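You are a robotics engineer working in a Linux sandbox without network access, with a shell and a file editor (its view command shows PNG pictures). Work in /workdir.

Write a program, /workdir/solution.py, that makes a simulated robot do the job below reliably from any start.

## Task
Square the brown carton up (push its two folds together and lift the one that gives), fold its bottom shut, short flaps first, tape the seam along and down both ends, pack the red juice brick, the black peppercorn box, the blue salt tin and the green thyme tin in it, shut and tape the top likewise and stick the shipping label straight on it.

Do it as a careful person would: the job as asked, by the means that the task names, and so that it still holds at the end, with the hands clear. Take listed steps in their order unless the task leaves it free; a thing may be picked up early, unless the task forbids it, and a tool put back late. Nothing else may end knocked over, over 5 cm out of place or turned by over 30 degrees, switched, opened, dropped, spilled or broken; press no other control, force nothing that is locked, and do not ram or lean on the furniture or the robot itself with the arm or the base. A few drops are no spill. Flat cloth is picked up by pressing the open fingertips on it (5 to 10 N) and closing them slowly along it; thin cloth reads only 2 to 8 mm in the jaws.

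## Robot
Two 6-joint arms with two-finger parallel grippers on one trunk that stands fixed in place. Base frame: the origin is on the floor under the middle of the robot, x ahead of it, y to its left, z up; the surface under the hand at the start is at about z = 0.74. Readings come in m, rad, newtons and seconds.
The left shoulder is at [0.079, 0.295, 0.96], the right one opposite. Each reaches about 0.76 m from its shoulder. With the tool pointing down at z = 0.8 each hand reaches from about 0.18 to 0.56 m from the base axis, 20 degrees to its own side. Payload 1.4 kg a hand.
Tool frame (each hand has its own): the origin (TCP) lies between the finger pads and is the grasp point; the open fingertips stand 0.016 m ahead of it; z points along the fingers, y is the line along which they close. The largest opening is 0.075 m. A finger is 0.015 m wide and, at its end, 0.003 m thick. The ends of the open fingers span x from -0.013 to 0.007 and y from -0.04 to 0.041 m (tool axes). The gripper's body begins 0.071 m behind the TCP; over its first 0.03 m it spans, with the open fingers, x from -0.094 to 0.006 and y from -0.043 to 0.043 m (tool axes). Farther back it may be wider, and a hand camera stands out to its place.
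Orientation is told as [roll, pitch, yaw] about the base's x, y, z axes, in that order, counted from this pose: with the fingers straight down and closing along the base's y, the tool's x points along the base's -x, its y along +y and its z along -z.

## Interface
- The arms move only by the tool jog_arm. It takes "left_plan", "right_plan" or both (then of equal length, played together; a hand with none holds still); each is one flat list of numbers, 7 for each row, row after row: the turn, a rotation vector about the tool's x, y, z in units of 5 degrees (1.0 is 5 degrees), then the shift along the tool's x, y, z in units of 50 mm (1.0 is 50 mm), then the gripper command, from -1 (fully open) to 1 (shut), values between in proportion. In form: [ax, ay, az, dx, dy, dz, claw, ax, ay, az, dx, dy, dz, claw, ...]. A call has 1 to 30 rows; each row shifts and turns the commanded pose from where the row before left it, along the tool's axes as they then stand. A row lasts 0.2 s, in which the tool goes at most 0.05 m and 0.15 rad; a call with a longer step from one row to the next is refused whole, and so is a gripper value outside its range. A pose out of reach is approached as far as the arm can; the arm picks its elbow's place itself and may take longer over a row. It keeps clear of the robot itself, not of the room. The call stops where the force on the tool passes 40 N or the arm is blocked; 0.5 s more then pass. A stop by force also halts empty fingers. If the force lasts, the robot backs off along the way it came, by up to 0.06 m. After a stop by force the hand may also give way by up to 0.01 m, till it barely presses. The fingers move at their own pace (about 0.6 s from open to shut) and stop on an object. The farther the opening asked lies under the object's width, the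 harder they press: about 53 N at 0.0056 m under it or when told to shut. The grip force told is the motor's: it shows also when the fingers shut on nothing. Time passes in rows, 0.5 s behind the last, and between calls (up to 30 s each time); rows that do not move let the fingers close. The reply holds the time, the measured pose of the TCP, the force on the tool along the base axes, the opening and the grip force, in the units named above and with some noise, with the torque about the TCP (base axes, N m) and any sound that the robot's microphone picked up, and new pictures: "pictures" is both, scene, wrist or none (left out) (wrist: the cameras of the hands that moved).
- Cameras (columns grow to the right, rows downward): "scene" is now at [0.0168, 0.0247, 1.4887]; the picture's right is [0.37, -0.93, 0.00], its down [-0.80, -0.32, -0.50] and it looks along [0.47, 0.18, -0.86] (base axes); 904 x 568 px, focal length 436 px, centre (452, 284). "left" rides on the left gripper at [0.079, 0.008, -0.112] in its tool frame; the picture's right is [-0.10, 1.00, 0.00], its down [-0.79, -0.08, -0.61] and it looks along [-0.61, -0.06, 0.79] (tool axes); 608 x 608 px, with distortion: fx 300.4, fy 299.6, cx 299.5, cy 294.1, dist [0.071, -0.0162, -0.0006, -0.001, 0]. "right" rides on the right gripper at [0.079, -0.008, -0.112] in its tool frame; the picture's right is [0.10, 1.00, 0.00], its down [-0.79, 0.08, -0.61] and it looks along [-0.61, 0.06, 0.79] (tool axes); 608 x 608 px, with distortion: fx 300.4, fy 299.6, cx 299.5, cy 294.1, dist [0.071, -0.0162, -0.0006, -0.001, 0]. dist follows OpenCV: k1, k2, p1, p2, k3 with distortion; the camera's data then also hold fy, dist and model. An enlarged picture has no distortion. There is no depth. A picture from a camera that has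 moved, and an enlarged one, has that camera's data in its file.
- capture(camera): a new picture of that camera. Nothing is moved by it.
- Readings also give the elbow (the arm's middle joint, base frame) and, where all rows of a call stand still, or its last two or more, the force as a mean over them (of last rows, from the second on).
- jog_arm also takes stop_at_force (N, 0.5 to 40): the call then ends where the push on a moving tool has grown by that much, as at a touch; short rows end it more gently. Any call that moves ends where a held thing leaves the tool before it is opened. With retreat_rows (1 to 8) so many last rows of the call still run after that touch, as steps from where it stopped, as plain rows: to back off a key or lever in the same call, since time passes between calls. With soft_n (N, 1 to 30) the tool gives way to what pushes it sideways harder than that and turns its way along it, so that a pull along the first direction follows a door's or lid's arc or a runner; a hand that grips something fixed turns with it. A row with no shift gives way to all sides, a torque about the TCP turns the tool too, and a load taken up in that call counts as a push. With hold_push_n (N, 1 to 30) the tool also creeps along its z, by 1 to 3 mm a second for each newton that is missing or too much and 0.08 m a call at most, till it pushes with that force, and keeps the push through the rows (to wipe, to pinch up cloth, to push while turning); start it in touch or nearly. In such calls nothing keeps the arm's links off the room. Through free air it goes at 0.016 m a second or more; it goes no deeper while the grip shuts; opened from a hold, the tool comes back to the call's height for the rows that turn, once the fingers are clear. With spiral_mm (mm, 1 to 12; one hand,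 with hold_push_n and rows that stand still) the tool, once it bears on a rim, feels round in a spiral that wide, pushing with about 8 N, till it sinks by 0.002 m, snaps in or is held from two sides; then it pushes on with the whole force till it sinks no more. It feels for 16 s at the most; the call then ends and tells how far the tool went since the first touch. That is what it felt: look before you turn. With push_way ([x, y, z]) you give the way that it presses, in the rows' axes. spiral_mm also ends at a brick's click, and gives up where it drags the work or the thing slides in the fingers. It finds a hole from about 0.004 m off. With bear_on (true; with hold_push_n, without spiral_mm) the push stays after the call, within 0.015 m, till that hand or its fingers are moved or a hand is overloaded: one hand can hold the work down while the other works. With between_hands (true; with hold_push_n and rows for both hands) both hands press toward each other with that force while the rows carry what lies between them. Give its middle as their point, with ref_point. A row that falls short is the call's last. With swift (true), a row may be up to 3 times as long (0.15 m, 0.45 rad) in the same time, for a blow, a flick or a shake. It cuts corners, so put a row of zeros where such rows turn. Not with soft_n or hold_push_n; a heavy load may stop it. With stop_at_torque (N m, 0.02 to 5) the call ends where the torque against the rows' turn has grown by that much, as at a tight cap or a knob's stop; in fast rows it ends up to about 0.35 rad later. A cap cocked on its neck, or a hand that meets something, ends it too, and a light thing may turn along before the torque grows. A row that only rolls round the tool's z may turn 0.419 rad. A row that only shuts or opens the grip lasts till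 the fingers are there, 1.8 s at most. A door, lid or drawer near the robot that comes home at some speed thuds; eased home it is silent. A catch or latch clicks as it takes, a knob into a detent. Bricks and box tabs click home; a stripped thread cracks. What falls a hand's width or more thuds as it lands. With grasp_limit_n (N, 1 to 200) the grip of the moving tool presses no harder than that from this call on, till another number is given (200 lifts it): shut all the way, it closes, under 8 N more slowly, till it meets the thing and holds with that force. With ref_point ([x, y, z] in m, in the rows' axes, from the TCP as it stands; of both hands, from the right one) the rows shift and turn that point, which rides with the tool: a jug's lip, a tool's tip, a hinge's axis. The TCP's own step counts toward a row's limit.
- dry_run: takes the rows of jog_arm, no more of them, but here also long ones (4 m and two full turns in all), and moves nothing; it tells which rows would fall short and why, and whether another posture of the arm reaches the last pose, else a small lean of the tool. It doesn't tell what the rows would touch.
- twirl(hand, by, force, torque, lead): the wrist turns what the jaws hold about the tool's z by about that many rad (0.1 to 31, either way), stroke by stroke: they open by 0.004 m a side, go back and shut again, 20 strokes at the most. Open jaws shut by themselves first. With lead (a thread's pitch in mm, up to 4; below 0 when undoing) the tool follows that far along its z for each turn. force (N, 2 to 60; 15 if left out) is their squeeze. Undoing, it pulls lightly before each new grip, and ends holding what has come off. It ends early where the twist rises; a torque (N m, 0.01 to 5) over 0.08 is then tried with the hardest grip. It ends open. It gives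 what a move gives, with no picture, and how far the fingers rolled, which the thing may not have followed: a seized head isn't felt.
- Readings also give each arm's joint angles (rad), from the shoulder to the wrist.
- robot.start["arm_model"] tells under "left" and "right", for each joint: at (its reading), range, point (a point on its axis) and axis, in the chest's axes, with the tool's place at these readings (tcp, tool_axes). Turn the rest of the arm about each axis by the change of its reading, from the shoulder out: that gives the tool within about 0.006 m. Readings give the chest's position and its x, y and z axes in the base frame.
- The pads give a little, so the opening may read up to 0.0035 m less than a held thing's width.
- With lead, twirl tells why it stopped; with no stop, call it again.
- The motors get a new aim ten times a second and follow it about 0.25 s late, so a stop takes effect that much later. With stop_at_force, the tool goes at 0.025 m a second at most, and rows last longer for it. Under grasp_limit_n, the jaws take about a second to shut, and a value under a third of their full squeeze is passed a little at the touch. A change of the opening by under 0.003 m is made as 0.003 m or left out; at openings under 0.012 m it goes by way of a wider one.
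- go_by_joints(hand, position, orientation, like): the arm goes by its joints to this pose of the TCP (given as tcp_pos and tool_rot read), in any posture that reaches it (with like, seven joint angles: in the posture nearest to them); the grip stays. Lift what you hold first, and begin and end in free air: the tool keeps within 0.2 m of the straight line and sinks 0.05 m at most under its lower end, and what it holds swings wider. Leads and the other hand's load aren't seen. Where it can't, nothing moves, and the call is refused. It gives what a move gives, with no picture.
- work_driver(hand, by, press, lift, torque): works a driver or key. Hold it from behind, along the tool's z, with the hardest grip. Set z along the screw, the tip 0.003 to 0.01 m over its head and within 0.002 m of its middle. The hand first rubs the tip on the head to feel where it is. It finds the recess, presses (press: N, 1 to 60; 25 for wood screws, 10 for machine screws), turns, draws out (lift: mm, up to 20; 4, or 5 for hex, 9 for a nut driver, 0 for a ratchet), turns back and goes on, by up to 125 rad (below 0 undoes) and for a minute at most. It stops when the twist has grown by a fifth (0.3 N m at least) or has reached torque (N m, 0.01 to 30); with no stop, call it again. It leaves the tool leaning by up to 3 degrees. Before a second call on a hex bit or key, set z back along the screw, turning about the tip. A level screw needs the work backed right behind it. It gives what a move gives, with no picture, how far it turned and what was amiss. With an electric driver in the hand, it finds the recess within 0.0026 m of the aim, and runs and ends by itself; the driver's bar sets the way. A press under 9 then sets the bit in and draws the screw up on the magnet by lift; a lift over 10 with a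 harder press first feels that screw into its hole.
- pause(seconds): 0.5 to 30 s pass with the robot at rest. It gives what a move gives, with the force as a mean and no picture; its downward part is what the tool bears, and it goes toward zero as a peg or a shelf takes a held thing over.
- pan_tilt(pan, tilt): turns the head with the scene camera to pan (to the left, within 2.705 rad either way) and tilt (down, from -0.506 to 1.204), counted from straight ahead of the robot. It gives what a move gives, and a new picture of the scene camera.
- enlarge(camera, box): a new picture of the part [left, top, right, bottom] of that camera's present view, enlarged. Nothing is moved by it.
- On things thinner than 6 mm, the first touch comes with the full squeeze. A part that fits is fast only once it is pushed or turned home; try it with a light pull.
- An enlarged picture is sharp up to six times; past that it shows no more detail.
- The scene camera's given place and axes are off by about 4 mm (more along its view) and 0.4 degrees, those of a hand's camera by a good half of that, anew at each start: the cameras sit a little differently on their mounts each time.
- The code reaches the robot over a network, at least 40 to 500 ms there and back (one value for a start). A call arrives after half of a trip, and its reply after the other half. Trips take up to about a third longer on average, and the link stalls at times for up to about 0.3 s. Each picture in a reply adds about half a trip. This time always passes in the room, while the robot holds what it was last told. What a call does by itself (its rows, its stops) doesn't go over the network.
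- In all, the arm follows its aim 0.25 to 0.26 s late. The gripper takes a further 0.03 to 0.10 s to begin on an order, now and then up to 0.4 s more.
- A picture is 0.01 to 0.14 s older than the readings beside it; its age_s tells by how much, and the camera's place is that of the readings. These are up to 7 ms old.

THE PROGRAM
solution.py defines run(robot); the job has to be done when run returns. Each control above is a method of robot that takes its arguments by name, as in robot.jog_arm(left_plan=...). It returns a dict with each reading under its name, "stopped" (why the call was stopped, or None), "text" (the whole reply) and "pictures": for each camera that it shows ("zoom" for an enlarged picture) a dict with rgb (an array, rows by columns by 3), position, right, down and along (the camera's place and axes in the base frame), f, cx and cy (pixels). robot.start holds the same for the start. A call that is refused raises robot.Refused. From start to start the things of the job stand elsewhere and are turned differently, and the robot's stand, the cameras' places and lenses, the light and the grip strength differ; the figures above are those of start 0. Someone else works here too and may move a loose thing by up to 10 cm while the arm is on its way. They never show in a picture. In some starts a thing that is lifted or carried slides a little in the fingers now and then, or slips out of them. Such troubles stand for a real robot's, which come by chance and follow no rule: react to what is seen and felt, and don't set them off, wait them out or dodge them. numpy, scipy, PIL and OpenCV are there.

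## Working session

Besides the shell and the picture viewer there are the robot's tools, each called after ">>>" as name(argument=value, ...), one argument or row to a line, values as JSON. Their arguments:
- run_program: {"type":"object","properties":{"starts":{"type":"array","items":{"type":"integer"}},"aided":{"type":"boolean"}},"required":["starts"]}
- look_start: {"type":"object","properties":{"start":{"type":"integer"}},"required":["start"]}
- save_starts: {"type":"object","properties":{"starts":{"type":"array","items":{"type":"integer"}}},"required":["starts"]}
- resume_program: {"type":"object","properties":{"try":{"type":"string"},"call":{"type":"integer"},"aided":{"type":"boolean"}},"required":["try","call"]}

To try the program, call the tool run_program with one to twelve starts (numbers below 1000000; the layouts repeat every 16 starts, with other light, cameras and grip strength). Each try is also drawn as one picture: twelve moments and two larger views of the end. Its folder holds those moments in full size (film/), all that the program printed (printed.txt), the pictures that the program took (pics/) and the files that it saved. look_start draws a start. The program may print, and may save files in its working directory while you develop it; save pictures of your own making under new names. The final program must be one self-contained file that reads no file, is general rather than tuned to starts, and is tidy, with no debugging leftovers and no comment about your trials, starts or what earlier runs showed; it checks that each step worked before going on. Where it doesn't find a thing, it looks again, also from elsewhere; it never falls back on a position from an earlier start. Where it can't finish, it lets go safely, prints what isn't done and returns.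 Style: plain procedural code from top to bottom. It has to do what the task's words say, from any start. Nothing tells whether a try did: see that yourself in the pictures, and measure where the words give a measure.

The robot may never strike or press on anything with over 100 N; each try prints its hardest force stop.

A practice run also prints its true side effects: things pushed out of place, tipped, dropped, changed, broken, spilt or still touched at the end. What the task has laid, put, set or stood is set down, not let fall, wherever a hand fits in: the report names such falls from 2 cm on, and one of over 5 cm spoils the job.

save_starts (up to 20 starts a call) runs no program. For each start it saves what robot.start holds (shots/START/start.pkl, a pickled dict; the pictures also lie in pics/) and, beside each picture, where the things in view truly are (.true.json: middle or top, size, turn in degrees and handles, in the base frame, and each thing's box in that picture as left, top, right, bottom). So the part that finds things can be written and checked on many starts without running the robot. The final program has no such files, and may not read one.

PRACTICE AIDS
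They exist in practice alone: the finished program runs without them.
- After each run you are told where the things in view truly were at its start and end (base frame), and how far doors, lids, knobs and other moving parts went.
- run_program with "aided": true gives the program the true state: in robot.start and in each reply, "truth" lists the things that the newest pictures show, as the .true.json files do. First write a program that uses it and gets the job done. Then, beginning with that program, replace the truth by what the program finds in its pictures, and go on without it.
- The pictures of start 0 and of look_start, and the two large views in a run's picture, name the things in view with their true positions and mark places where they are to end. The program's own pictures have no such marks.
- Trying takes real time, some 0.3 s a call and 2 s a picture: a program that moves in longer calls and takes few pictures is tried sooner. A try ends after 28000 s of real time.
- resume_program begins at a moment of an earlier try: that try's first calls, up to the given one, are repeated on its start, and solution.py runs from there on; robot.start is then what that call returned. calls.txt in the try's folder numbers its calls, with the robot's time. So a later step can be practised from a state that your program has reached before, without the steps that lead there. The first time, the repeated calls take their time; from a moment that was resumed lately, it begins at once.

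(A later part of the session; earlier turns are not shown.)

```bash
cd /workdir; cat src/a_arm.py
```

```text
import itertools
import re
import cv2
import numpy as np
from scipy.spatial.transform import Rotation
HANDS = ('left', 'right')
OTHER = {'left': 'right', 'right': 'left'}
TABLE = 0.74
D = np.pi / 180
S = {}
class Failed(Exception): pass
def V(*a): return np.array(a, float)
X, Y, Z = np.eye(3)
DOWN = np.diag([-1., 1., -1.])
def norm(v): return np.linalg.norm(v, axis=-1)
def unit(v): return np.asarray(v, float) / norm(v)[..., None]
def expm(w): return cv2.Rodrigues(np.asarray(w, float))[0]
def logm(R): return Rotation.from_matrix(R).as_rotvec()
def rx(a): return expm(X * a)
def ry(a): return expm(Y * a)
def rz(a): return expm(Z * a)
def wrap(a): return (a + np.pi) % (2 * np.pi) - np.pi
def heading(v): return np.arctan2(v[1], v[0])
def level(a): return V(np.cos(a), np.sin(a), 0)
def axes(z, x):
    z = unit(z); x = unit(np.asarray(x, float) - np.dot(x, z) * z)
    return np.column_stack([x, np.cross(z, x), z])
def frame(R, p):
    T = np.eye(4); T[:3, :3] = R; T[:3, 3] = p
    return T
def inv(T): return frame(T[:3, :3].T, -T[:3, :3].T @ T[:3, 3])
def at(T, *p): return np.asarray(p[0] if len(p) == 1 else p, float) @ T[:3, :3].T + T[:3, 3]
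def shifted(T, d): return frame(T[:3, :3], T[:3, 3] + d)
def between(a, b, t): return frame(a[:3, :3] @ expm(logm(a[:3, :3].T @ b[:3, :3]) * t), a[:3, 3] + (b[:3, 3] - a[:3, 3]) * t)
# ---- the arms; a pose is the frame of the fingertips
BASE = {'left': V(0.06, 0.3, 0.96), 'right': V(0.06, -0.3, 0.96)}
UPPER, FORE, FORE_BEND, LINK = 0.264, np.hypot(0.245, 0.06), np.arctan2(0.06, 0.245), 0.074
TCP = V(0, 0, -0.016)
WRIST = V(-0.044, 0, -0.1823)
LOW = V(-2.58, -1.535, 0.035, -1.535, -1.535, -2.059)
HIGH = V(2.58, 2.059, 3.054, 1.535, 1.535, 2.059)
STIFF = V(80, 80, 80, 10, 10, 10)
SAG = 0.12
S['fix'] = {h: np.zeros(24) for h in HANDS}
def dot(a, b): return np.sum(a * b, -1)
def ideal_joints(hand, T):
    T = np.asarray(T); x, z = T[..., :3, 0], T[..., :3, 2]
    w = T[..., :3, 3] + T[..., :3, :3] @ WRIST - BASE[hand]
    turn = np.arctan2(w[..., 1], w[..., 0])
    out = np.stack([np.cos(turn), np.sin(turn), 0 * turn], -1)
    swing = np.arcsin(np.clip(dot(z, np.cross(Z, out)), -1, 1))
    dip = np.arctan2(-z[..., 2], dot(z, out))
    r, h = dot(w, out) - 0.02 - LINK * np.cos(dip), w[..., 2] + LINK * np.sin(dip)
    d = np.hypot(r, h)
    bend = np.arccos(np.clip((d * d - UPPER ** 2 - FORE ** 2) / (2 * UPPER * FORE), -1, 1))
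    shoulder = np.arctan2(r, h) - np.arctan2(FORE * np.sin(bend), UPPER + FORE * np.cos(bend))
    x0 = -np.sin(dip)[..., None] * out - np.cos(dip)[..., None] * Z
    q = np.stack([turn, shoulder, bend + FORE_BEND, wrap(dip + np.pi / 2 - shoulder - bend - FORE_BEND), swing, np.arctan2(dot(np.cross(x0, x), z), dot(x0, x))], -1)
    return q, d
def ideal_links(hand, q):
    q = np.asarray(q, float)[..., None]; c, s = np.cos, np.sin
    out = c(q[..., 0, :]) * X + s(q[..., 0, :]) * Y
    lean = lambda a: s(a) * out + c(a) * Z
    a = q[..., 1, :] + q[..., 2, :]; b = a + q[..., 3, :]
    shoulder = BASE[hand] + 0.02 * out
    elbow = shoulder + UPPER * lean(q[..., 1, :])
    f = elbow + FORE * lean(a - FORE_BEND); w = f + LINK * lean(b)
    z = lean(b) * c(q[..., 4, :]) + np.cross(Z, out) * s(q[..., 4, :]); x0 = lean(b + np.pi / 2)
    x = x0 * c(q[..., 5, :]) + np.cross(z, x0) * s(q[..., 5, :])
    T = np.zeros(q.shape[:-2] + (4, 4)); T[..., 3, 3] = 1
    T[..., :3, :3] = np.stack([x, np.cross(z, x), z], -1); T[..., :3, 3] = w - T[..., :3, :3] @ WRIST
    balls = [shoulder + (elbow - shoulder) * t for t in (0.5, 0.75, 1)] + [f - t * lean(a) for t in (0.22, 0.16, 0.11, 0.055, 0)] + [w - 0.062 * x0, (w + f) / 2 - 0.03 * x0]
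    return T, np.stack(balls, -2)
ARM_RADII = V(0.05, 0.05, 0.05, 0.048, 0.042, 0.038, 0.036, 0.04, 0.042, 0.03)
def nudge(x): return frame(expm(x[:3]), x[3:])
def slack(q, fix):
    """How far the joints truly stand from their readings: a fixed part and the sag under the arm's weight."""
    a = q[..., 1] + q[..., 2]; b = a + q[..., 3]
    wrist = 1.1 * np.sin(b); elbow = wrist + 4.4 * np.sin(a - FORE_BEND)
    load = np.stack([0 * a, elbow + 7.8 * np.sin(q[..., 1]), elbow, wrist, 0.43 * np.cos(b) * np.sin(q[..., 4]), 0 * a], -1)
    return fix[:6] + (SAG + fix[6:12]) * load / STIFF
def seat(hand, fix): return shifted(nudge(fix[12:18]), BASE[hand] - expm(fix[12:15]) @ BASE[hand])
def links(hand, q, fix=None):
    """True poses for joint readings, and the middles of the balls that cover the arm."""
    fix = S['fix'][hand] if fix is None else fix; q = np.asarray(q, float)
    T, arm = ideal_links(hand, q + slack(q, fix)); B = seat(hand, fix)
    return B @ T, at(B, arm)
def fk(hand, q): return links(hand, q)[0]
def ik(hand, T):
    """Joint readings for true poses, and how far (rad) they keep from the arm's limits."""
    q, d = ideal_joints(hand, inv(seat(hand, S['fix'][hand])) @ np.asarray(T)); q = q - slack(q - slack(q, S['fix'][hand]), S['fix'][hand])
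    return q, np.minimum(np.minimum(q - LOW, HIGH - q).min(-1), (UPPER + FORE - d) * 10)
FINGER = np.array([(0.002, 0.001, -0.003, 0.003), (-0.008, 0.001, -0.003, 0.003), (0.001, 0.002, -0.016, 0.004), (-0.014, 0.002, -0.016, 0.004), (0, 0.003, -0.031, 0.005), (-0.022, 0.003, -0.031, 0.005),
                   (-0.002, 0.007, -0.051, 0.008), (-0.02, 0.007, -0.051, 0.008), (-0.038, 0.007, -0.051, 0.008), (-0.006, 0.014, -0.076, 0.014), (-0.04, 0.014, -0.076, 0.014), (-0.078, 0.012, -0.079, 0.013)])
PALM = np.array([(-0.044, 0, -0.182, 0.033), (-0.044, 0, -0.146, 0.031), (0.085, 0, -0.138, 0.02), (0.055, 0, -0.143, 0.013), (0.033, 0, -0.145, 0.012), (0.01, 0, -0.147, 0.012)]
                + [(x, y, -0.103, 0.017) for x in (-0.078, -0.044, -0.01) for y in (-0.028, 0, 0.028)])
def hand_balls(width, held=None):
    one = FINGER + V(0, width / 2, 0, 0)
    return np.vstack([np.stack([one, one * V(1, -1, 1, 1)], 1).reshape(-1, 4), PALM] + ([] if held is None else [held]))
def balls(hand, q, width=None):
    T, arm = links(hand, q)
    b = hand_balls(S['width'][hand] if width is None else width, S['held'][hand])
    return np.concatenate([b[:, :3] @ np.swapaxes(T[..., :3, :3], -1, -2) + T[..., None, :3, 3], arm], -2), np.r_[b[:, 3], ARM_RADII]
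def carry(hand, T, b): S['held'][hand] = None if b is None else np.column_stack([at(T, b[:, :3]), b[:, 3]])
def box(T, *size): return T, V(*size) / 2
def box_gap(b, P):
    d = np.abs((P - b[0][..., None, :3, 3]) @ b[0][..., :3, :3]) - b[1]
    return norm(np.maximum(d, 0)) + np.minimum(d.max(-1), 0)
def gap(hand, q, width=None, touch=(), skip=(), tips=16, other=None, carton=None):
    """The least room (m) round the arm. The fingertips may touch the things in touch; those in skip don't count."""
    P, r = balls(hand, q, width); least = np.full(P.shape[:-2], 1.0)
    for name, boxes in {**S['things'], **({'carton': carton} if carton else {})}.items():
        if name in skip: continue
        k = tips if name in touch else 0
        for b in boxes: least = np.minimum(least, (box_gap(b, P[..., k:, :]) - r[k:]).min(-1))
    if 'arm' not in skip:
        O, o = balls(OTHER[hand], np.reshape([joints(OTHER[hand]), S['aim'][OTHER[hand]]] if other is None else other, (-1, 6))); O, o = O.reshape(-1, 3), np.tile(o, len(O))
        d2 = dot(P, P)[..., None] + dot(O, O) - 2 * P @ O.T
        least = np.minimum(least, (np.sqrt(np.maximum(d2, 0)) - r[:, None] - o).min((-1, -2)) - 0.005)
    n = len(r) - len(ARM_RADII)
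    own = norm(P[..., :n, None, :] - np.concatenate([P[..., n:n + 3, :], np.broadcast_to(BASE[hand], P[..., :1, :].shape)], -2)[..., None, :, :]) - r[:n, None] - 0.05
    return np.minimum(least, own.min((-1, -2)))
def jacobian(hand, q, point=V(0, 0, 0)):
    T = fk(hand, q + 1e-4 * np.vstack([np.zeros(6), np.eye(6)]))
    p = T[:, :3, 3] + T[:, :3, :3] @ point
    return np.hstack([p[1:] - p[0], logm(T[1:, :3, :3] @ T[0, :3, :3].T)]).T / 1e-4
def give(hand, q, force, point=V(0, 0, 0)):
    """How far the soft joints yield while the hand pushes with this force, short of where the robot deems the arm blocked."""
    J = jacobian(hand, q, point)[:3]; yielded = J.T @ force / STIFF
    return yielded * min(1, 0.1 / (norm(J @ yielded) + 1e-9))
def droop(hand, Q):
    """How far the joints yield under what the hand holds."""
    return np.array([give(hand, q, *S['load'][hand]) if S['load'][hand] else 0 * q for q in Q])
def felt(hand, point=V(0, 0, 0)):
    q = joints(hand)
    return np.linalg.lstsq(jacobian(hand, q, point)[:3].T / STIFF[:, None], S['aim'][hand] - q, rcond=None)[0]
# ---- calls
def reading(hand):
    r = S['last']; R = Rotation.from_euler('xyz', r[hand + '_tool_rot']).as_matrix() @ DOWN
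    return frame(R, r[hand + '_tcp_pos'] - R @ TCP)
def pose(hand): return fk(hand, joints(hand))
def tip(hand): return pose(hand)[:3, 3]
def joints(hand): return ideal_joints(hand, reading(hand))[0]
def opening(hand): return S['last'][hand + '_opening']
def begin(robot):
    S.update(robot=robot, last=robot.start, n=0, heard='', adrift=set(), held={h: None for h in HANDS}, load={h: None for h in HANDS}, taken={h: None for h in HANDS}, rng=np.random.default_rng(0), head=np.zeros(6), at={}, kind={})
    S['mount'] = {h: inv(reading(h)) @ camera_frame(robot.start['pictures'][h]) for h in HANDS if h in robot.start['pictures']}; S['size'] = 904, 568
    S['aim'], S['sent'] = [{h: joints(h) for h in HANDS} for _ in range(2)]
    S['width'] = {h: min(opening(h), 0.075) for h in HANDS}
    S['things'] = {'table': [box(frame(np.eye(3), (0.5, 0, TABLE - 0.1)), 3, 3, 0.2)], 'plate': [box(frame(np.eye(3), (0, 0, 0.87)), 0.314, 0.82, 0.05)],
                   'mast': [box(frame(np.eye(3), (-0.04, 0, 1.25)), 0.08, 0.08, 0.7)]}
def call(name, **kw):
    S['n'] += 1  # dev
    try: r = getattr(S['robot'], name)(**kw)
    except S['robot'].Refused as error: raise Failed('the robot refuses: %s' % error)
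    if 'left_tcp_pos' in r: S['last'] = r
    S['heard'] += ' '.join(re.findall('heard:(.*)', r['text']))
    truth()  # dev
    return r
def note(hand, sent): S['sent'][hand] = sent; S['aim'][hand] = sent - droop(hand, [sent - droop(hand, [sent])[0]])[0]
def play(ways, speed=0.24, widths=None, rest=0, **kw):
    """Send the arms' aims through lists of joint angles of equal length."""
    S['width'].update(widths or {})
    ways = {h: np.vstack([S['sent'][h], np.clip(w + droop(h, w), LOW + V(0, 0, 0.4, 0, 0, 0) + 0.02, HIGH - 0.02)]) for h, w in ways.items()}
    n = len(next(iter(ways.values()))); fine = np.linspace(0, n - 1, 8 * n - 7)
    along = lambda w, t: np.stack([np.interp(t, np.arange(n), c) for c in w.T], -1)
    cost = np.full(len(fine) - 1, 1e-6)
    for h, w in ways.items():
        Q = along(w, fine); T = fk(h, Q)
        turn = norm(logm(np.swapaxes(T[:-1, :3, :3], 1, 2) @ T[1:, :3, :3]))
        cost = np.max([cost, norm(np.diff(T[:, :3, 3] + T[:, :3, :3] @ TCP, axis=0)) / 0.2 / speed, turn / min(0.14, speed * 1.2), np.abs(np.diff(Q, axis=0)).max(1) / 0.2], 0)
    total = np.r_[0, np.cumsum(cost)]
    times = np.r_[np.interp(np.linspace(0, total[-1], int(np.ceil(total[-1] * 1.03)) + 1), total, fine), [n - 1] * rest]
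    ways = {h: along(w, times) for h, w in ways.items()}
    for i in range(0, len(times) - 1, 30):
        plans = {}
        for h, w in ways.items():
            T = ideal_links(h, w[i:i + 31])[0] @ frame(np.eye(3), TCP); step = np.linalg.inv(T[:-1]) @ T[1:]
            claw = np.full(len(step), np.clip(1 - S['width'][h] / 0.0375, -1, 1))
            plans[h + '_plan'] = np.column_stack([logm(step[:, :3, :3]) / (5 * D), step[:, :3, 3] / 0.05, claw]).ravel().tolist()
        r = call('jog_arm', **plans, **kw)
        for h, w in ways.items(): note(h, w[i:i + 31][-1])
        extra = [l for l in r['text'].split('\n') if not l.startswith(('t:', 'left_', 'right_', 'chest', 'head', 'stops so far', 'left joints', 'right joints'))]  # dev
        P('#%d t=%.1f' % (S['n'], r['t']), ' | '.join('%s p=%s F=%s o=%.4f' % (h[0], tip(h), np.round(felt(h), 1), opening(h)) for h in ways), *extra)  # dev
        if r['stopped'] or 'out of reach' in r['text']:
            P('!!', r['stopped'])  # dev
            bearing = {h: [S['aim'][h]] for h in HANDS if h not in ways and norm(felt(h)) > 3}
            row = min(i + int(re.search(r'row (\d+)', r['stopped'] or r['text'])[1]), len(times) - 1)
            for h in HANDS if r['stopped'] else ways: note(h, joints(h) if r['stopped'] else ways[h][row]); S['adrift'].add(h)
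            P('   ft', *[S['last'][h + '_ft_force'] for h in HANDS])  # dev
            if 'left the tool' in r['text'] and all(S['held'][h] is None for h in ways):
                if bearing: play(bearing)
                return play({h: w[row:] for h, w in ways.items()}, speed, **kw)
            raise Failed(r['stopped'] or 'out of reach')
    return r
def line(hand, poses, start=None, step=0.012):
    """Joint angles along straight lines through the poses."""
    way, a = [], fk(hand, S['aim'][hand]) if start is None else start
    for b in poses:
        n = int(max(norm(b[:3, 3] - a[:3, 3]) / step, norm(logm(a[:3, :3].T @ b[:3, :3])) / 0.08)) + 1
        way += [between(a, b, (k + 1) / n) for k in range(n)]; a = b
    q, m = ik(hand, way)
    if m.min() < 0: P('UNREACHABLE', hand, q[m.argmin()], m.min())  # dev
    return q
def go(hand, *poses, speed=0.1, width=None, **kw):
    return play({hand: line(hand, poses)}, speed, None if width is None else {hand: width}, **kw)
def jaws(hand, width, **kw): return play({hand: [S['aim'][hand]]}, widths={hand: width}, **kw)
def bear(hand, T, force=0 * Z, point=0 * Z):
    """The aims with which the hand stands at these poses while it pushes with these forces."""
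    q = ik(hand, np.reshape(T, (-1, 4, 4)))[0]
    return [a + give(hand, a, f, point) for a, f in zip(q, np.broadcast_to(force, (len(q), 3)))]
def push(hand, T, force, speed=0.06, point=0 * Z, **kw): return play({hand: bear(hand, T, force, point)}, speed, **kw)
def servo(hand, T, times=2, speed=0.06, limit=15):
    """Go to a pose, making up for what the joints lag, with no more than this force."""
    goal = ik(hand, T)[0]; off = S['aim'][hand] - joints(hand)
    for i in range(times):
        if i: off = S['aim'][hand] - goal + 0.9 * (goal - joints(hand))
        force = norm(np.linalg.lstsq(jacobian(hand, goal)[:3].T / STIFF[:, None], off, rcond=None)[0])
        play({hand: [goal + off * min(1, limit / (force + 1e-9))]}, speed)
def route(hand, a, b, room=0.025, **kw):
    """A free way through joint space from a to b; near its ends it may be as tight as they are."""
    ends = gap(hand, np.array([a, b]), **kw); rng = S['rng']
    def free(u, v):
        Q = np.linspace(u, v, int(np.abs(u - v).max() / 0.04) + 2)
        need = np.minimum(room, np.minimum(ends[0] - 0.002 + 0.05 * norm(Q - a), ends[1] - 0.002 + 0.05 * norm(Q - b)))
        return (gap(hand, Q, **kw) >= need).all()
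    if free(a, b): return [b]
    trees = [[(a, None)], [(b, None)]]
    def trace(node): return [] if node is None else trace(node[1]) + [node[0]]
    for k in range(3000):
        one, two = trees[k % 2], trees[1 - k % 2]
        goal = np.clip(a + (b - a) * rng.random() + rng.normal(size=6) * rng.choice([0.2, 0.5, 1.0]) + V(0, -0.2, 0, 0, 0, 0), LOW + V(0.1, 0.8, 0.7, 0.1, 0.3, 0.1), HIGH - V(0.1, 0.1, 0.3, 0.1, 0.3, 0.1))
        near = min(one, key=lambda n: norm(n[0] - goal)); q = near[0] + (goal - near[0]) * min(1, 0.5 / norm(goal - near[0]))
        if not free(near[0], q): continue
        one.append((q, near)); meet = min(two, key=lambda n: norm(n[0] - q))
        if free(q, meet[0]):
            way = trace(one[-1]) + trace(meet)[::-1]; way = way[::-1] if k % 2 else way
            for _ in range(30):
                way = [p for u, v in zip(way, way[1:]) for p in ([u, (u + v) / 2] if len(way) < 6 else [u])] + [b]
                i, j = sorted(rng.choice(len(way), 2, replace=False))
                if j > i + 1 and free(way[i], way[j]): way = way[:i + 1] + way[j:]
            return way[1:]
    raise Failed('no free way for the %s hand' % hand)
def travel(hand, goal, width=None, speed=0.24, **kw):
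    q = ik(hand, goal)[0] if np.ndim(goal) == 2 else goal
    wide = max(S['width'][hand], width or 0) if width is None or norm(q - S['aim'][hand]) < 0.8 else width
    play({hand: route(hand, S['aim'][hand], q, width=wide, **kw)}, speed, None if width is None else {hand: width})
    if hand in S['adrift']:
        T = ideal_links(hand, S['sent'][hand])[0]; S['adrift'].remove(hand)
        r = call('go_by_joints', hand=hand, position=at(T, TCP).tolist(), orientation=Rotation.from_matrix(T[:3, :3] @ DOWN).as_euler('xyz').tolist())
        P('sync', hand, np.round(felt(hand), 1), r['t'], r['text'][:150])  # dev
def ways(make, *ranges):
    """The lists of poses that make gives for all settings, and a small price for those that come later in their ranges."""
    index = list(itertools.product(*[range(len(r)) for r in ranges]))
    WHICH.append([[r[i] for r, i in zip(ranges, k)] for k in index])  # dev
    return np.array([make(*[r[i] for r, i in zip(ranges, k)]) for k in index]), np.sum(index, 1) * 3e-4, WHICH[-1]
def pick(hand, T, options, enough=0.02, **kw):
    """The best of these ways, laid into the frame T, and its room and reach as a share of enough."""
    poses = T @ options[0]; q, m = ik(hand, poses)
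    score = np.minimum(m.min(1) * 0.1, (1.5 - np.abs(np.diff(q, axis=1)).max((1, 2), initial=0)) * 0.1); ok = score > 0
    if ok.any(): score[ok] = np.minimum(score[ok], gap(hand, q[ok], **kw).min(1))
    score = np.minimum(score, enough) - ~ok; k = (score - options[1]).argmax()
    if not S.get('quiet'): P('  chose', hand, options[2][k], round(score[k], 4), why(hand, poses[k], enough, **kw))  # dev
    return poses[k], score[k] / enough
def aim_axes(lean, toward, camera):
    """Fingers tilted by lean from straight down toward a heading, with the camera on the side of another heading."""
    return expm(level(toward - np.pi / 2) * lean) @ rz(camera + np.pi) @ DOWN
def tool(lean, toward, camera, *p):
    """A pose with the fingers tilted from straight down toward a heading, and the camera so far round from that heading, in degrees."""
    return frame(aim_axes(lean * D, toward * D, (toward + camera) * D), p[0] if len(p) == 1 else p)
def place(x, y, turn): return frame(rz(turn), V(x, y, TABLE))
CORNERS = np.array(list(itertools.product((-1, 1), repeat=3)), float)
GRID = np.array(list(itertools.product(np.linspace(-1, 1, 7), np.linspace(-1, 1, 5), [0])))
def clearance(boxes, own='carton'):
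    """The least room between these boards and the other things."""
    P = np.vstack([at(T, GRID * half) for T, half in boxes])
    others = [b for name, group in S['things'].items() if name != own for b in group[name == 'table':]]
    O = np.vstack([at(T, CORNERS * half) for T, half in others])
    return min([box_gap(b, P).min() for b in others] + [box_gap(b, O).min() for b in boxes])
def inside(P):
    """How far these points keep from the table's edges."""
    return (TOP[1][:2] - np.abs(at(inv(S['at']['table']), P)[..., :2])).min()
def search(rate, choices, prices):
    """The choice with the best rating less its price; a rating is 1 at most."""
    best = -np.inf, None
    quiet = S.get('quiet'); S['quiet'] = True  # dev
    for k in np.argsort(prices):
        if 1 - prices[k] <= best[0]: break
        worst = 1
        for r in rate(choices[k]):
            worst = min(worst, r)
            if worst - prices[k] <= best[0]: break
        else: best = worst - prices[k], choices[k], worst
    S['quiet'] = quiet  # dev
    if not quiet: P('  search', np.round(best[2], 2), 'price %.2f' % (best[2] - best[0]))  # dev
    return best[1:]
```

```bash
cd /workdir; cat src/d_square.py
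```

```text
# ---- measuring the carton; its frame K is in its middle, with x toward the left wall and z toward the top
def carton_state(): return S['K'], S['skew'], S['flaps']
def set_carton(K, skew, flaps):
    S.update(K=K, skew=skew, flaps=np.array(flaps, float)); S['things']['carton'] = panels(*carton_state())
def stages(states):
    """The carton's boards, each with a frame for every one of these states."""
    return [(np.array([b[0] for b in same]), same[0][1]) for same in zip(*[panels(*state) for state in states])]
def resting(K, skew, flaps):
    """The carton's frame, moved up or down till its lowest corner is on the table."""
    return shifted(K, (TABLE - min(at(T, CORNERS * half)[:, 2].min() for T, half in panels(K, skew, flaps))) * Z)
def sheet():
    """The frame of the lying carton's front wall."""
    K = S['K']
    return place(*at(K, V(np.cos(S['skew']), -np.sin(S['skew']), 0) * WIDTH / 2)[:2], heading(K[:3, 2]))
def fit_carton(pic, K, skew, flaps, give_skew, give_flaps):
    """The carton's state near this one that best fits the picture, and the share of its outline that does."""
    def state(x):
        a, T = skew + x[3], slid(K, x)
        if abs(K[2, 1]) > 0.7: T[2, 3] = TABLE + BOARD + np.sin(a) * WIDTH / 2
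        return T, a, flaps + x[4:].reshape(2, 4)
    spread = np.r_[0.02, 0.02, 10 * D, give_skew * D, np.broadcast_to(give_flaps, (2, 4)).ravel() * D]
    fits = [fit_outline([pic], 'brown', lambda x: solids(panels(*state(x))), V(0, 0, 0, s * give_skew * D, *[0] * 8), spread, (48, 32, 16, 8, 5), part=0.6) for s in (0, -1, 1)[:1 + 2 * (give_skew > 2)]]
    x, share = max(fits, key=lambda f: f[1])
    return state(x), share
def measure(skew=1, flaps=1, hands=HANDS):
    """Look at the carton, and fit its place, its skew and its flaps, these within about so many degrees of what is expected or of what was before the last step."""
    park(*hands); guesses = [carton_state()] + S.pop('before', []); pic = close_up(S['K'][:3, 3], 0.22)
    fits = [fit_carton(pic, *guess, skew, flaps) for guess in guesses]; state, share = fits[np.argmax([f[1] - 0.04 * k for k, f in enumerate(fits)])]
    P('  shares', np.round([f[1] for f in fits], 2))  # dev
    for K, *shape in guesses:
        if share > 0.7: break
        wide = close_up(K[:3, 3], 0.4); bodies = solids(panels(np.eye(4), *shape))
        K = max((refine([wide], 'brown', bodies, slid(K, x), 0.035) for x in itertools.product(V(0, -0.07, 0.07), V(0, -0.07, 0.07), V(0, -25, 25) * D)), key=lambda f: f[1])[0]
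        pic = close_up(K[:3, 3], 0.22); state, share = max((state, share), fit_carton(pic, K, *shape, skew, flaps), key=lambda f: f[1])
    if share > 0.45: set_carton(*state)
    report('measured %.2f' % share, pic)  # dev
    if hands == HANDS: watch()
    return share > 0.6
def let_go():
    """Take the force off the empty hands, open them a little, and draw them back the way that has most room."""
    hands = [hand for hand in HANDS if S['held'][hand] is None]
    for hand in hands: attempt(play, {hand: [joints(hand)]}, 0.1, {hand: max(S['width'][hand], min(opening(hand) + 0.012, 0.075))}, grasp_limit_n=200)
    for hand in hands:
        T = pose(hand)
        if gap(hand, joints(hand), skip=['arm']) > 0.04: continue
        options = ways(lambda back, up: [shifted(T, d * unit(up * Z - back * T[:3, 2])) for d in (0.03, 0.06)], (1, 0.3), (0, 0.5, 1))
        attempt(go, hand, *pick(hand, np.eye(4), options, 0.005)[0])
    for hand in HANDS:
        if S['taken'][hand]: attempt(put_back, hand)
def attempt(step, *arguments, **named):
    """Do a step; gives what kept it from its end, if anything did."""
    try: step(*arguments, **named)
    except Failed as error:
        P('TROUBLE', error)  # dev
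        return str(error)
def persist(step, done, tries=3):
    """Do a step till the check after it holds."""
    for _ in range(tries):
        P('STEP', step.__name__, S['n'], round(S['last']['t']))  # dev
        before = carton_state(); trouble = attempt(step); S['before'] = [before]
        if trouble: let_go()
        good = done(); S.pop('before', None)
        if good: return
    raise Failed(trouble or 'the check after it failed')
def best(*rated):
    """The ways among these that all can be gone."""
    if min(r[1] for r in rated) < -0.7: raise Failed('the hands cannot reach that')
    return rated
# ---- squaring the carton up
def sheet_room(C):
    """The room round the flat carton in this frame, which has to stay on the table."""
    return min(clearance([(C @ SHEET[0], SHEET[1])]), inside(at(C, SHEET[0][:3, 3])) - 0.05)
def sheet_path(C, goal):
    """Frames on the flat carton's way to a goal: straight, or with its turn made at a spot that has room for it."""
    a, b = C @ SHEET[0], goal @ SHEET[0]; need = min(sheet_room(C), 0.012) - 0.002
    def path(spot):
        stops = [a, b] if spot is None else [a, frame(a[:3, :3], spot), frame(b[:3, :3], spot), b]
        count = lambda u, v: int(max(norm(u[:3, 3] - v[:3, 3]) / 0.02, norm(logm(u[:3, :3].T @ v[:3, :3])) / 0.1)) + 2
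        return [C] + [between(u, v, t) @ inv(SHEET[0]) for u, v in zip(stops, stops[1:]) for t in np.linspace(0, 1, count(u, v))[1:]]
    spots = spread_over(a, V(0.24, 0.24), 0.03); prices = norm(spots - a[:3, 3]) + norm(spots - b[:3, 3])
    spot, rating = search(lambda p: (1 + (sheet_room(T) - need) / 0.01 for T in path(p)[::-1]), [None, *spots], np.r_[0, prices])
    return path(spot), rating
def dragging_ways(path):
    """For each hand, the best way for its open fingertips to ride on the flat carton through these frames."""
    frames = np.array([path[0], *path, path[-1]]); heights = [0.05] + [0.011] * len(path) + [0.05]; other = None
    spots = [V(x, y, 0) for x in (-0.09, 0, 0.09) for y in (0.065, -0.03, -0.12, -0.21)]; left = lambda p: at(path[len(path) // 2], p)[1]
    for hand in ('right', 'left'):
        spots = sorted(spots, key=left, reverse=hand == 'left'); turn = -heading(frames[len(path) // 2][:3, 0]) / D
        options = ways(lambda p, lean, toward: [tool(lean, turn + toward, 180, *p[:2], z) for z in heights], spots[:6], (0, 14), (40,) if hand == 'right' else (-40,))
        W, rating = pick(hand, frames, options, 0.015, width=0.05, touch=['table'], skip=['carton'] + ['arm'] * (other is None), other=other)
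        other = ik(hand, W[::2])[0]
        yield W, rating
def drag(path):
    """Drag the flat carton along this path under both hands' fingertips, as far as they can follow it."""
    count, rating = search(lambda n: (r for _, r in dragging_ways(path[:n])), range(len(path), 1, -1), np.linspace(0, 1, len(path) - 1))
    riders = {hand: W for hand, (W, rating) in zip(('right', 'left'), best(*dragging_ways(path[:count])))}
    for hand, W in riders.items(): travel(hand, W[0], 0.05)
    for hand, W in riders.items(): servo(hand, shifted(W[1], 0.012 * Z))
    play({hand: bear(hand, W[1], -6 * Z) for hand, W in riders.items()}, 0.05)
    play({hand: bear(hand, W[2:-1], -6 * Z + 2.5 * unit(np.diff(W[1:-1, :3, 3], axis=0) + 1e-6)) for hand, W in riders.items()}, 0.05)
    loc(path[count - 1], 'dragged')  # dev
    play({hand: bear(hand, W[-2:]) for hand, W in riders.items()}, 0.08)
    set_carton(lying(path[count - 1], S['skew']), S['skew'], S['flaps'])
def notch(angle, dip, toward, camera, x=0.0, width=0.032):
    """The pose in which the open fingertips straddle the lying carton's right fold when its walls stand at this angle."""
    dip = np.clip(angle + 22 * D, dip * D, 68 * D); T = tool(90 - dip / D, toward, camera, 0 * Z); a = max(angle, dip)
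    fold = V(x, -LENGTH / 2 - WIDTH * np.cos(angle) - BOARD * np.sin(angle), BOARD + WIDTH * np.sin(angle) - BOARD * np.cos(angle))
    deep = min(width * np.cos(dip) / np.sin(a), (fold[2] + 0.002) / np.sin(dip))
    return shifted(T, fold + deep * V(0, np.cos(a), -np.sin(a)) + np.sign(T[2, 1]) * T[:3, 1] * width / 2)
NOTCHES = (42, 48, 54, 60), (90, 80, 100, 70, 110), (90, -90)
SLIP = offset(0.022, 0.01, 0)
def flap_tip(angle): return V(-HEIGHT / 2 + 0.003 - FLAP * np.cos(angle), -0.126, 0.006 + FLAP * np.sin(angle))
def opening_ways(C):
    """The left hand's way under the back flap, the right hand's onto the back wall, and its way up with the right fold."""
    spots = (-0.145, -0.126, 0.04), (-0.145, -0.126, 0), flap_tip(35 * D), flap_tip(72 * D), (-0.064, -0.07, 0.004)
    L, rating = pick('left', C, ways(lambda lean, toward: [tool(lean, toward, 90, p) for p in spots], (46, 50), (0, -10, -20, 10)), 0.015, width=0, touch=['table'], skip=['arm', 'carton'])
    yield L, rating
    presses = ways(lambda toward, camera, lean: [tool(lean, toward, camera, 0, -0.175, z) for z in (0.05, 0.011)], (90, 70, 110), (180, 0, 150, 120), (17, 25))
    pushes = bear('left', L[2:], np.array([(3, 0, 7), (5, 0, 3), (6, 0, -4)]) @ C[:3, :3].T)
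    (up, down), rating = pick('right', C, presses, 0.015, width=0.04, touch=['table', 'carton'], other=pushes)
    yield (up, down), min(rating, gap('right', bear('right', down, -14 * Z)[0], 0.04, skip=S['things'], other=pushes) / 0.01)
    yield lifting_way(C, L[-1], 10 * D)
def lifting_way(C, pin, skew):
    def lift(*how):
        arc = [notch(a, *how, -0.01, 0.03) for a in np.linspace(skew, 52 * D, 5)]
        return [shifted(arc[0], V(0, -0.04, 0.06)), shifted(arc[0], V(0, -0.03, 0.003))] + arc
    return pick('right', C, ways(lift, *NOTCHES), 0.012, width=0.03, touch=['table'], skip=['carton'], other=ik('left', pin)[0])
def open_carton():
    """Raise the back flap, pin the front flap under it, and lift the right fold, so that the walls part."""
    C = sheet(); A = C[:3, :3]; (L, _), ((up, down), _), _ = best(*opening_ways(C)); R = L[0][:3, :3]; y = flap_tip(0)[1]
    spot = lambda *p: frame(R, at(C, *p)); raised = max(0, -S['flaps'][0, 2] - 15 * D)
    travel('right', up, 0.04); servo('right', shifted(down, 0.012 * Z)); push('right', down, -14 * Z); anchor = tip('right'); edge = flap_tip(0)
    moved = lambda: (tip('right') - anchor) * V(1, 1, 0)
    travel('left', L[0], 0); servo('left', spot(-0.145, y, 0.015))
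    if not raised:
        go('left', spot(-0.145, y, -0.004), speed=0.05); go('left', spot(-0.135, y, -0.001), spot(-0.118, y, -0.001), speed=0.025)
        push('left', frame(R, tip('left')), 4 * A[:, 0]); edge = at(inv(C), tip('left') - moved()) + V(0.003, 0, 0.003)
        loc(C, 'edge')  # dev
    for a in V(10, 20, 30, 44, 58, 72) * D:
        if a > raised: servo('left', shifted(spot(flap_tip(a) + (edge - flap_tip(0)) * V(1, 0, 1)), moved()), limit=9)
        loc(C, 'flap')  # dev
        if a > 25 * D: set_carton(S['K'], S['skew'], turned(S['flaps'], 0, {2: min(S['flaps'][0, 2], -a / 2)}))
    for p in ((-0.098, -0.1, 0.036), (-0.08, -0.07, 0.016), (-0.064, -0.07, 0.003)):
        servo('left', shifted(spot(*p), moved()), limit=7)
        loc(C, 'in')  # dev
    pin = frame(R, tip('left')); C = shifted(C, moved()); push('left', pin, -8 * Z); push('left', pin, -16 * Z); go('right', shifted(pose('right'), 0.05 * Z))
    loc(C, 'pinned')  # dev
    low = -np.sign(R[2, 1]) * Y; rest = turned(S['flaps'], 0, {2: -40 * D})
    def wedge(width): push('left', shifted(pin, -R @ low * width / 2), -16 * Z, point=low * width / 2, widths={'left': width})
    for width in (0.02, 0.04, 0.06): wedge(width)
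    loc(C, 'wedged')  # dev
    set_carton(lying(C @ SLIP, 13 * D), 13 * D, turned(rest, 0, {2: -65 * D})); seen = measure(5, 1, ['right']); C = sheet(); A = C[:3, :3]; skew = S['skew']
    set_carton(lying(C, 4 * D), 4 * D, rest)
    if not seen: raise Failed('the carton is not seen to open')
    (above, beside, *arc), _ = best(lifting_way(C, pin, skew))[0]
    travel('right', above, 0.03); servo('right', beside); go('right', arc[0], speed=0.05)
    for T in arc[1:]:
        push('right', T, A @ V(0, 5, 4))
        loc(C, 'lift')  # dev
    wedge(0); go('right', arc[-2], arc[-3], shifted(arc[-3], A @ V(0, -0.045, 0)), shifted(arc[-3], A @ V(0, -0.06, 0.05)))
    push('left', pin, 0 * Z); go('left', shifted(pin, 0.015 * Z - 0.09 * R[:, 2] * V(1, 1, 0.6)))
    set_carton(lying(C, 17 * D), 17 * D, rest)
def turned(flaps, end, angles):
    flaps = flaps.copy()
    for i, a in angles.items(): flaps[end, i] = a
    return flaps
UPRIGHT, FULL = 100 * D, 136 * D
def squeezing_angles(skew): return np.linspace(min(skew, 90 * D), UPRIGHT, int(max(UPRIGHT - skew, 0) / (13 * D)) + 2)
def squeezing_ways(C, skew):
    """The best shift of the carton, and with it the left hand's way at the left fold and the right hand's with the right fold."""
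    angles = squeezing_angles(skew); lean = lambda a: max(3, a / D - 50); y = LENGTH / 2 + 0.004
    stops = ways(lambda t, x: [tool(lean(skew), t, -90, x, y + 0.011 + z * np.tan(lean(skew) * D), z) for z in (0.06, 0)] + [tool(lean(a), t, -90, x, y, 0.001) for a in angles]
                 + [tool(lean(UPRIGHT), t, -90, x, y + 0.1, 0.12)], (-90, -75, -105, -60), (0, -0.015, -0.03))
    arc = [skew, *angles, *np.linspace(UPRIGHT + 6 * D, FULL, 4), *(FULL - V(15, 30, 44) * D)]
    folds = ways(lambda *how: [shifted(notch(skew, *how), V(0, -0.045, 0.04))] + [notch(a, *how) for a in arc], *NOTCHES)
    def plan(shift):
        G = C @ offset(*shift); frames = np.array([C, C] + [G] * (len(angles) + 1))
        yield G, min([clearance(panels(lying(G, a), a)) for a in (skew, 60 * D, UPRIGHT, FULL)] + [inside(at(G, CORNERS * V(0.06, 0.105, 0)))]) / 0.015
        yield pick('left', frames, stops, 0.015, width=0, touch=['table', 'carton'], skip=['arm'], carton=stages([(lying(T, a), a) for T, a in zip(frames, [skew, skew, *angles, UPRIGHT])]))
        yield pick('right', np.array([*frames] + [G] * 6), folds, 0.012, width=0.032, touch=['table'], skip=['carton', 'arm'])
    shifts = np.array([(x, y, 0) for x in (0, -0.03, -0.06, 0.03) for y in np.arange(-0.13, 0.02, 0.026)])
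    return list(plan(search(lambda s: (r for _, r in plan(s)), shifts, 2 * norm(shifts))[0]))
def bend_walls():
    """Push the two folds together, and press the walls on over so far that they spring back to square."""
    C = sheet(); A = C[:3, :3]; angles = squeezing_angles(S['skew'])
    (G, _), ((above, down, *stop, away), _), ((near, first, *arc), _) = best(*squeezing_ways(C, S['skew']))
    P('  shift', at(inv(C), G[:3, 3]))  # dev
    def squeeze(L, R, force, speed=0.08):
        across = L[:3, 3] - R[:3, 3]; F = force * unit(across)
        play({'left': bear('left', L, -F * V(1, 1, 0) - 3 * Z), 'right': bear('right', R, F)}, speed)
        loc(G, round(force, 1))  # dev
        return dot(tip('left') - tip('right') - across, unit(across))
    travel('left', above, 0); servo('left', shifted(down, 0.018 * Z)); push('left', down, -4 * Z)
    travel('right', near, 0.032); go('right', shifted(first, -0.03 * A[:, 1]), first, speed=0.06)
    squeeze(shifted(stop[0], (C - G)[:3, 3]), first, 4, 0.03); loose, more = squeeze(stop[0], arc[0], 5, 0.05), 0
    for L, R, a in zip(stop[1:], arc[1:], angles[1:]):
        while squeeze(L, R, min(13, 30 * norm(L[:3, 3] - R[:3, 3]) / np.sin(a)) + more) - loose > 0.003 + 0.012 * np.sin(a):
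            more += 2.5
            if more > 8: raise Failed('the walls do not give')
        more = max(0, more - 2.5); set_carton(lying(G, a / 2), a / 2, S['flaps'])
    arc = arc[len(stop):]
    play({'left': bear('left', stop[-1], -2 * A[:, 1]), 'right': bear('right', arc[0], A @ V(0, 2.5, -12))}, 0.08)
    go('left', shifted(stop[-1], A @ V(0, 0.02, 0.02)), away)
    for T, force in zip(arc[1:], (11, 10, 10, 4, 2, 0)):
        push('right', T, A @ V(0, 0.2, -1) * force)
        loc(G, np.round(at(inv(G), T[:3, 3]), 3))  # dev
    go('right', shifted(arc[-1], A @ V(0, -0.06, 0.05)))
    set_carton(lying(G, 90 * D), 90 * D, S['flaps'])
def opening_rating(C):
    yield sheet_room(C) / 0.012
    yield sheet_room(C @ SLIP) / 0.012
    yield from (r for _, r in opening_ways(C))
    yield from (r + 0.3 for _, r in squeezing_ways(C @ SLIP, 17 * D))
def opening_spot():
    """The best frame for the flat carton to be opened in, and its rating."""
    C = sheet(); spots = [C] + [place(*p) for p in itertools.product(np.arange(0.4, 0.55, 0.02), np.arange(-0.105, 0.13, 0.025), np.arange(-21, 22, 8) * D)]
    return search(opening_rating, spots, [0] + [0.3 + norm((T - C)[:3, 3]) + 0.1 * norm(T[:3, 0] - C[:3, 0]) for T in spots[1:]])
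def part_walls():
    """Drag the flat carton to where both hands can work on it, and open it there."""
    goal, rating = opening_spot()
    P('  opening spot', np.round(goal[:2, 3], 3), round(heading(goal[:3, 0]) / D), round(rating, 2))  # dev
    for _ in range(5):
        if min(opening_rating(sheet())) > min(rating, 0.8) - 0.3: return open_carton()
        drag(sheet_path(sheet(), goal)[0]); measure()
    raise Failed('the flat carton does not follow')
def square_up():
    measure(); persist(part_walls, lambda: measure(6) and S['skew'] > 9 * D)
    mark('opened')  # dev
    persist(bend_walls, lambda: measure(12, turned(np.ones((2, 4)), 0, {2: 10})) and abs(S['skew'] - 90 * D) < 9 * D)
```

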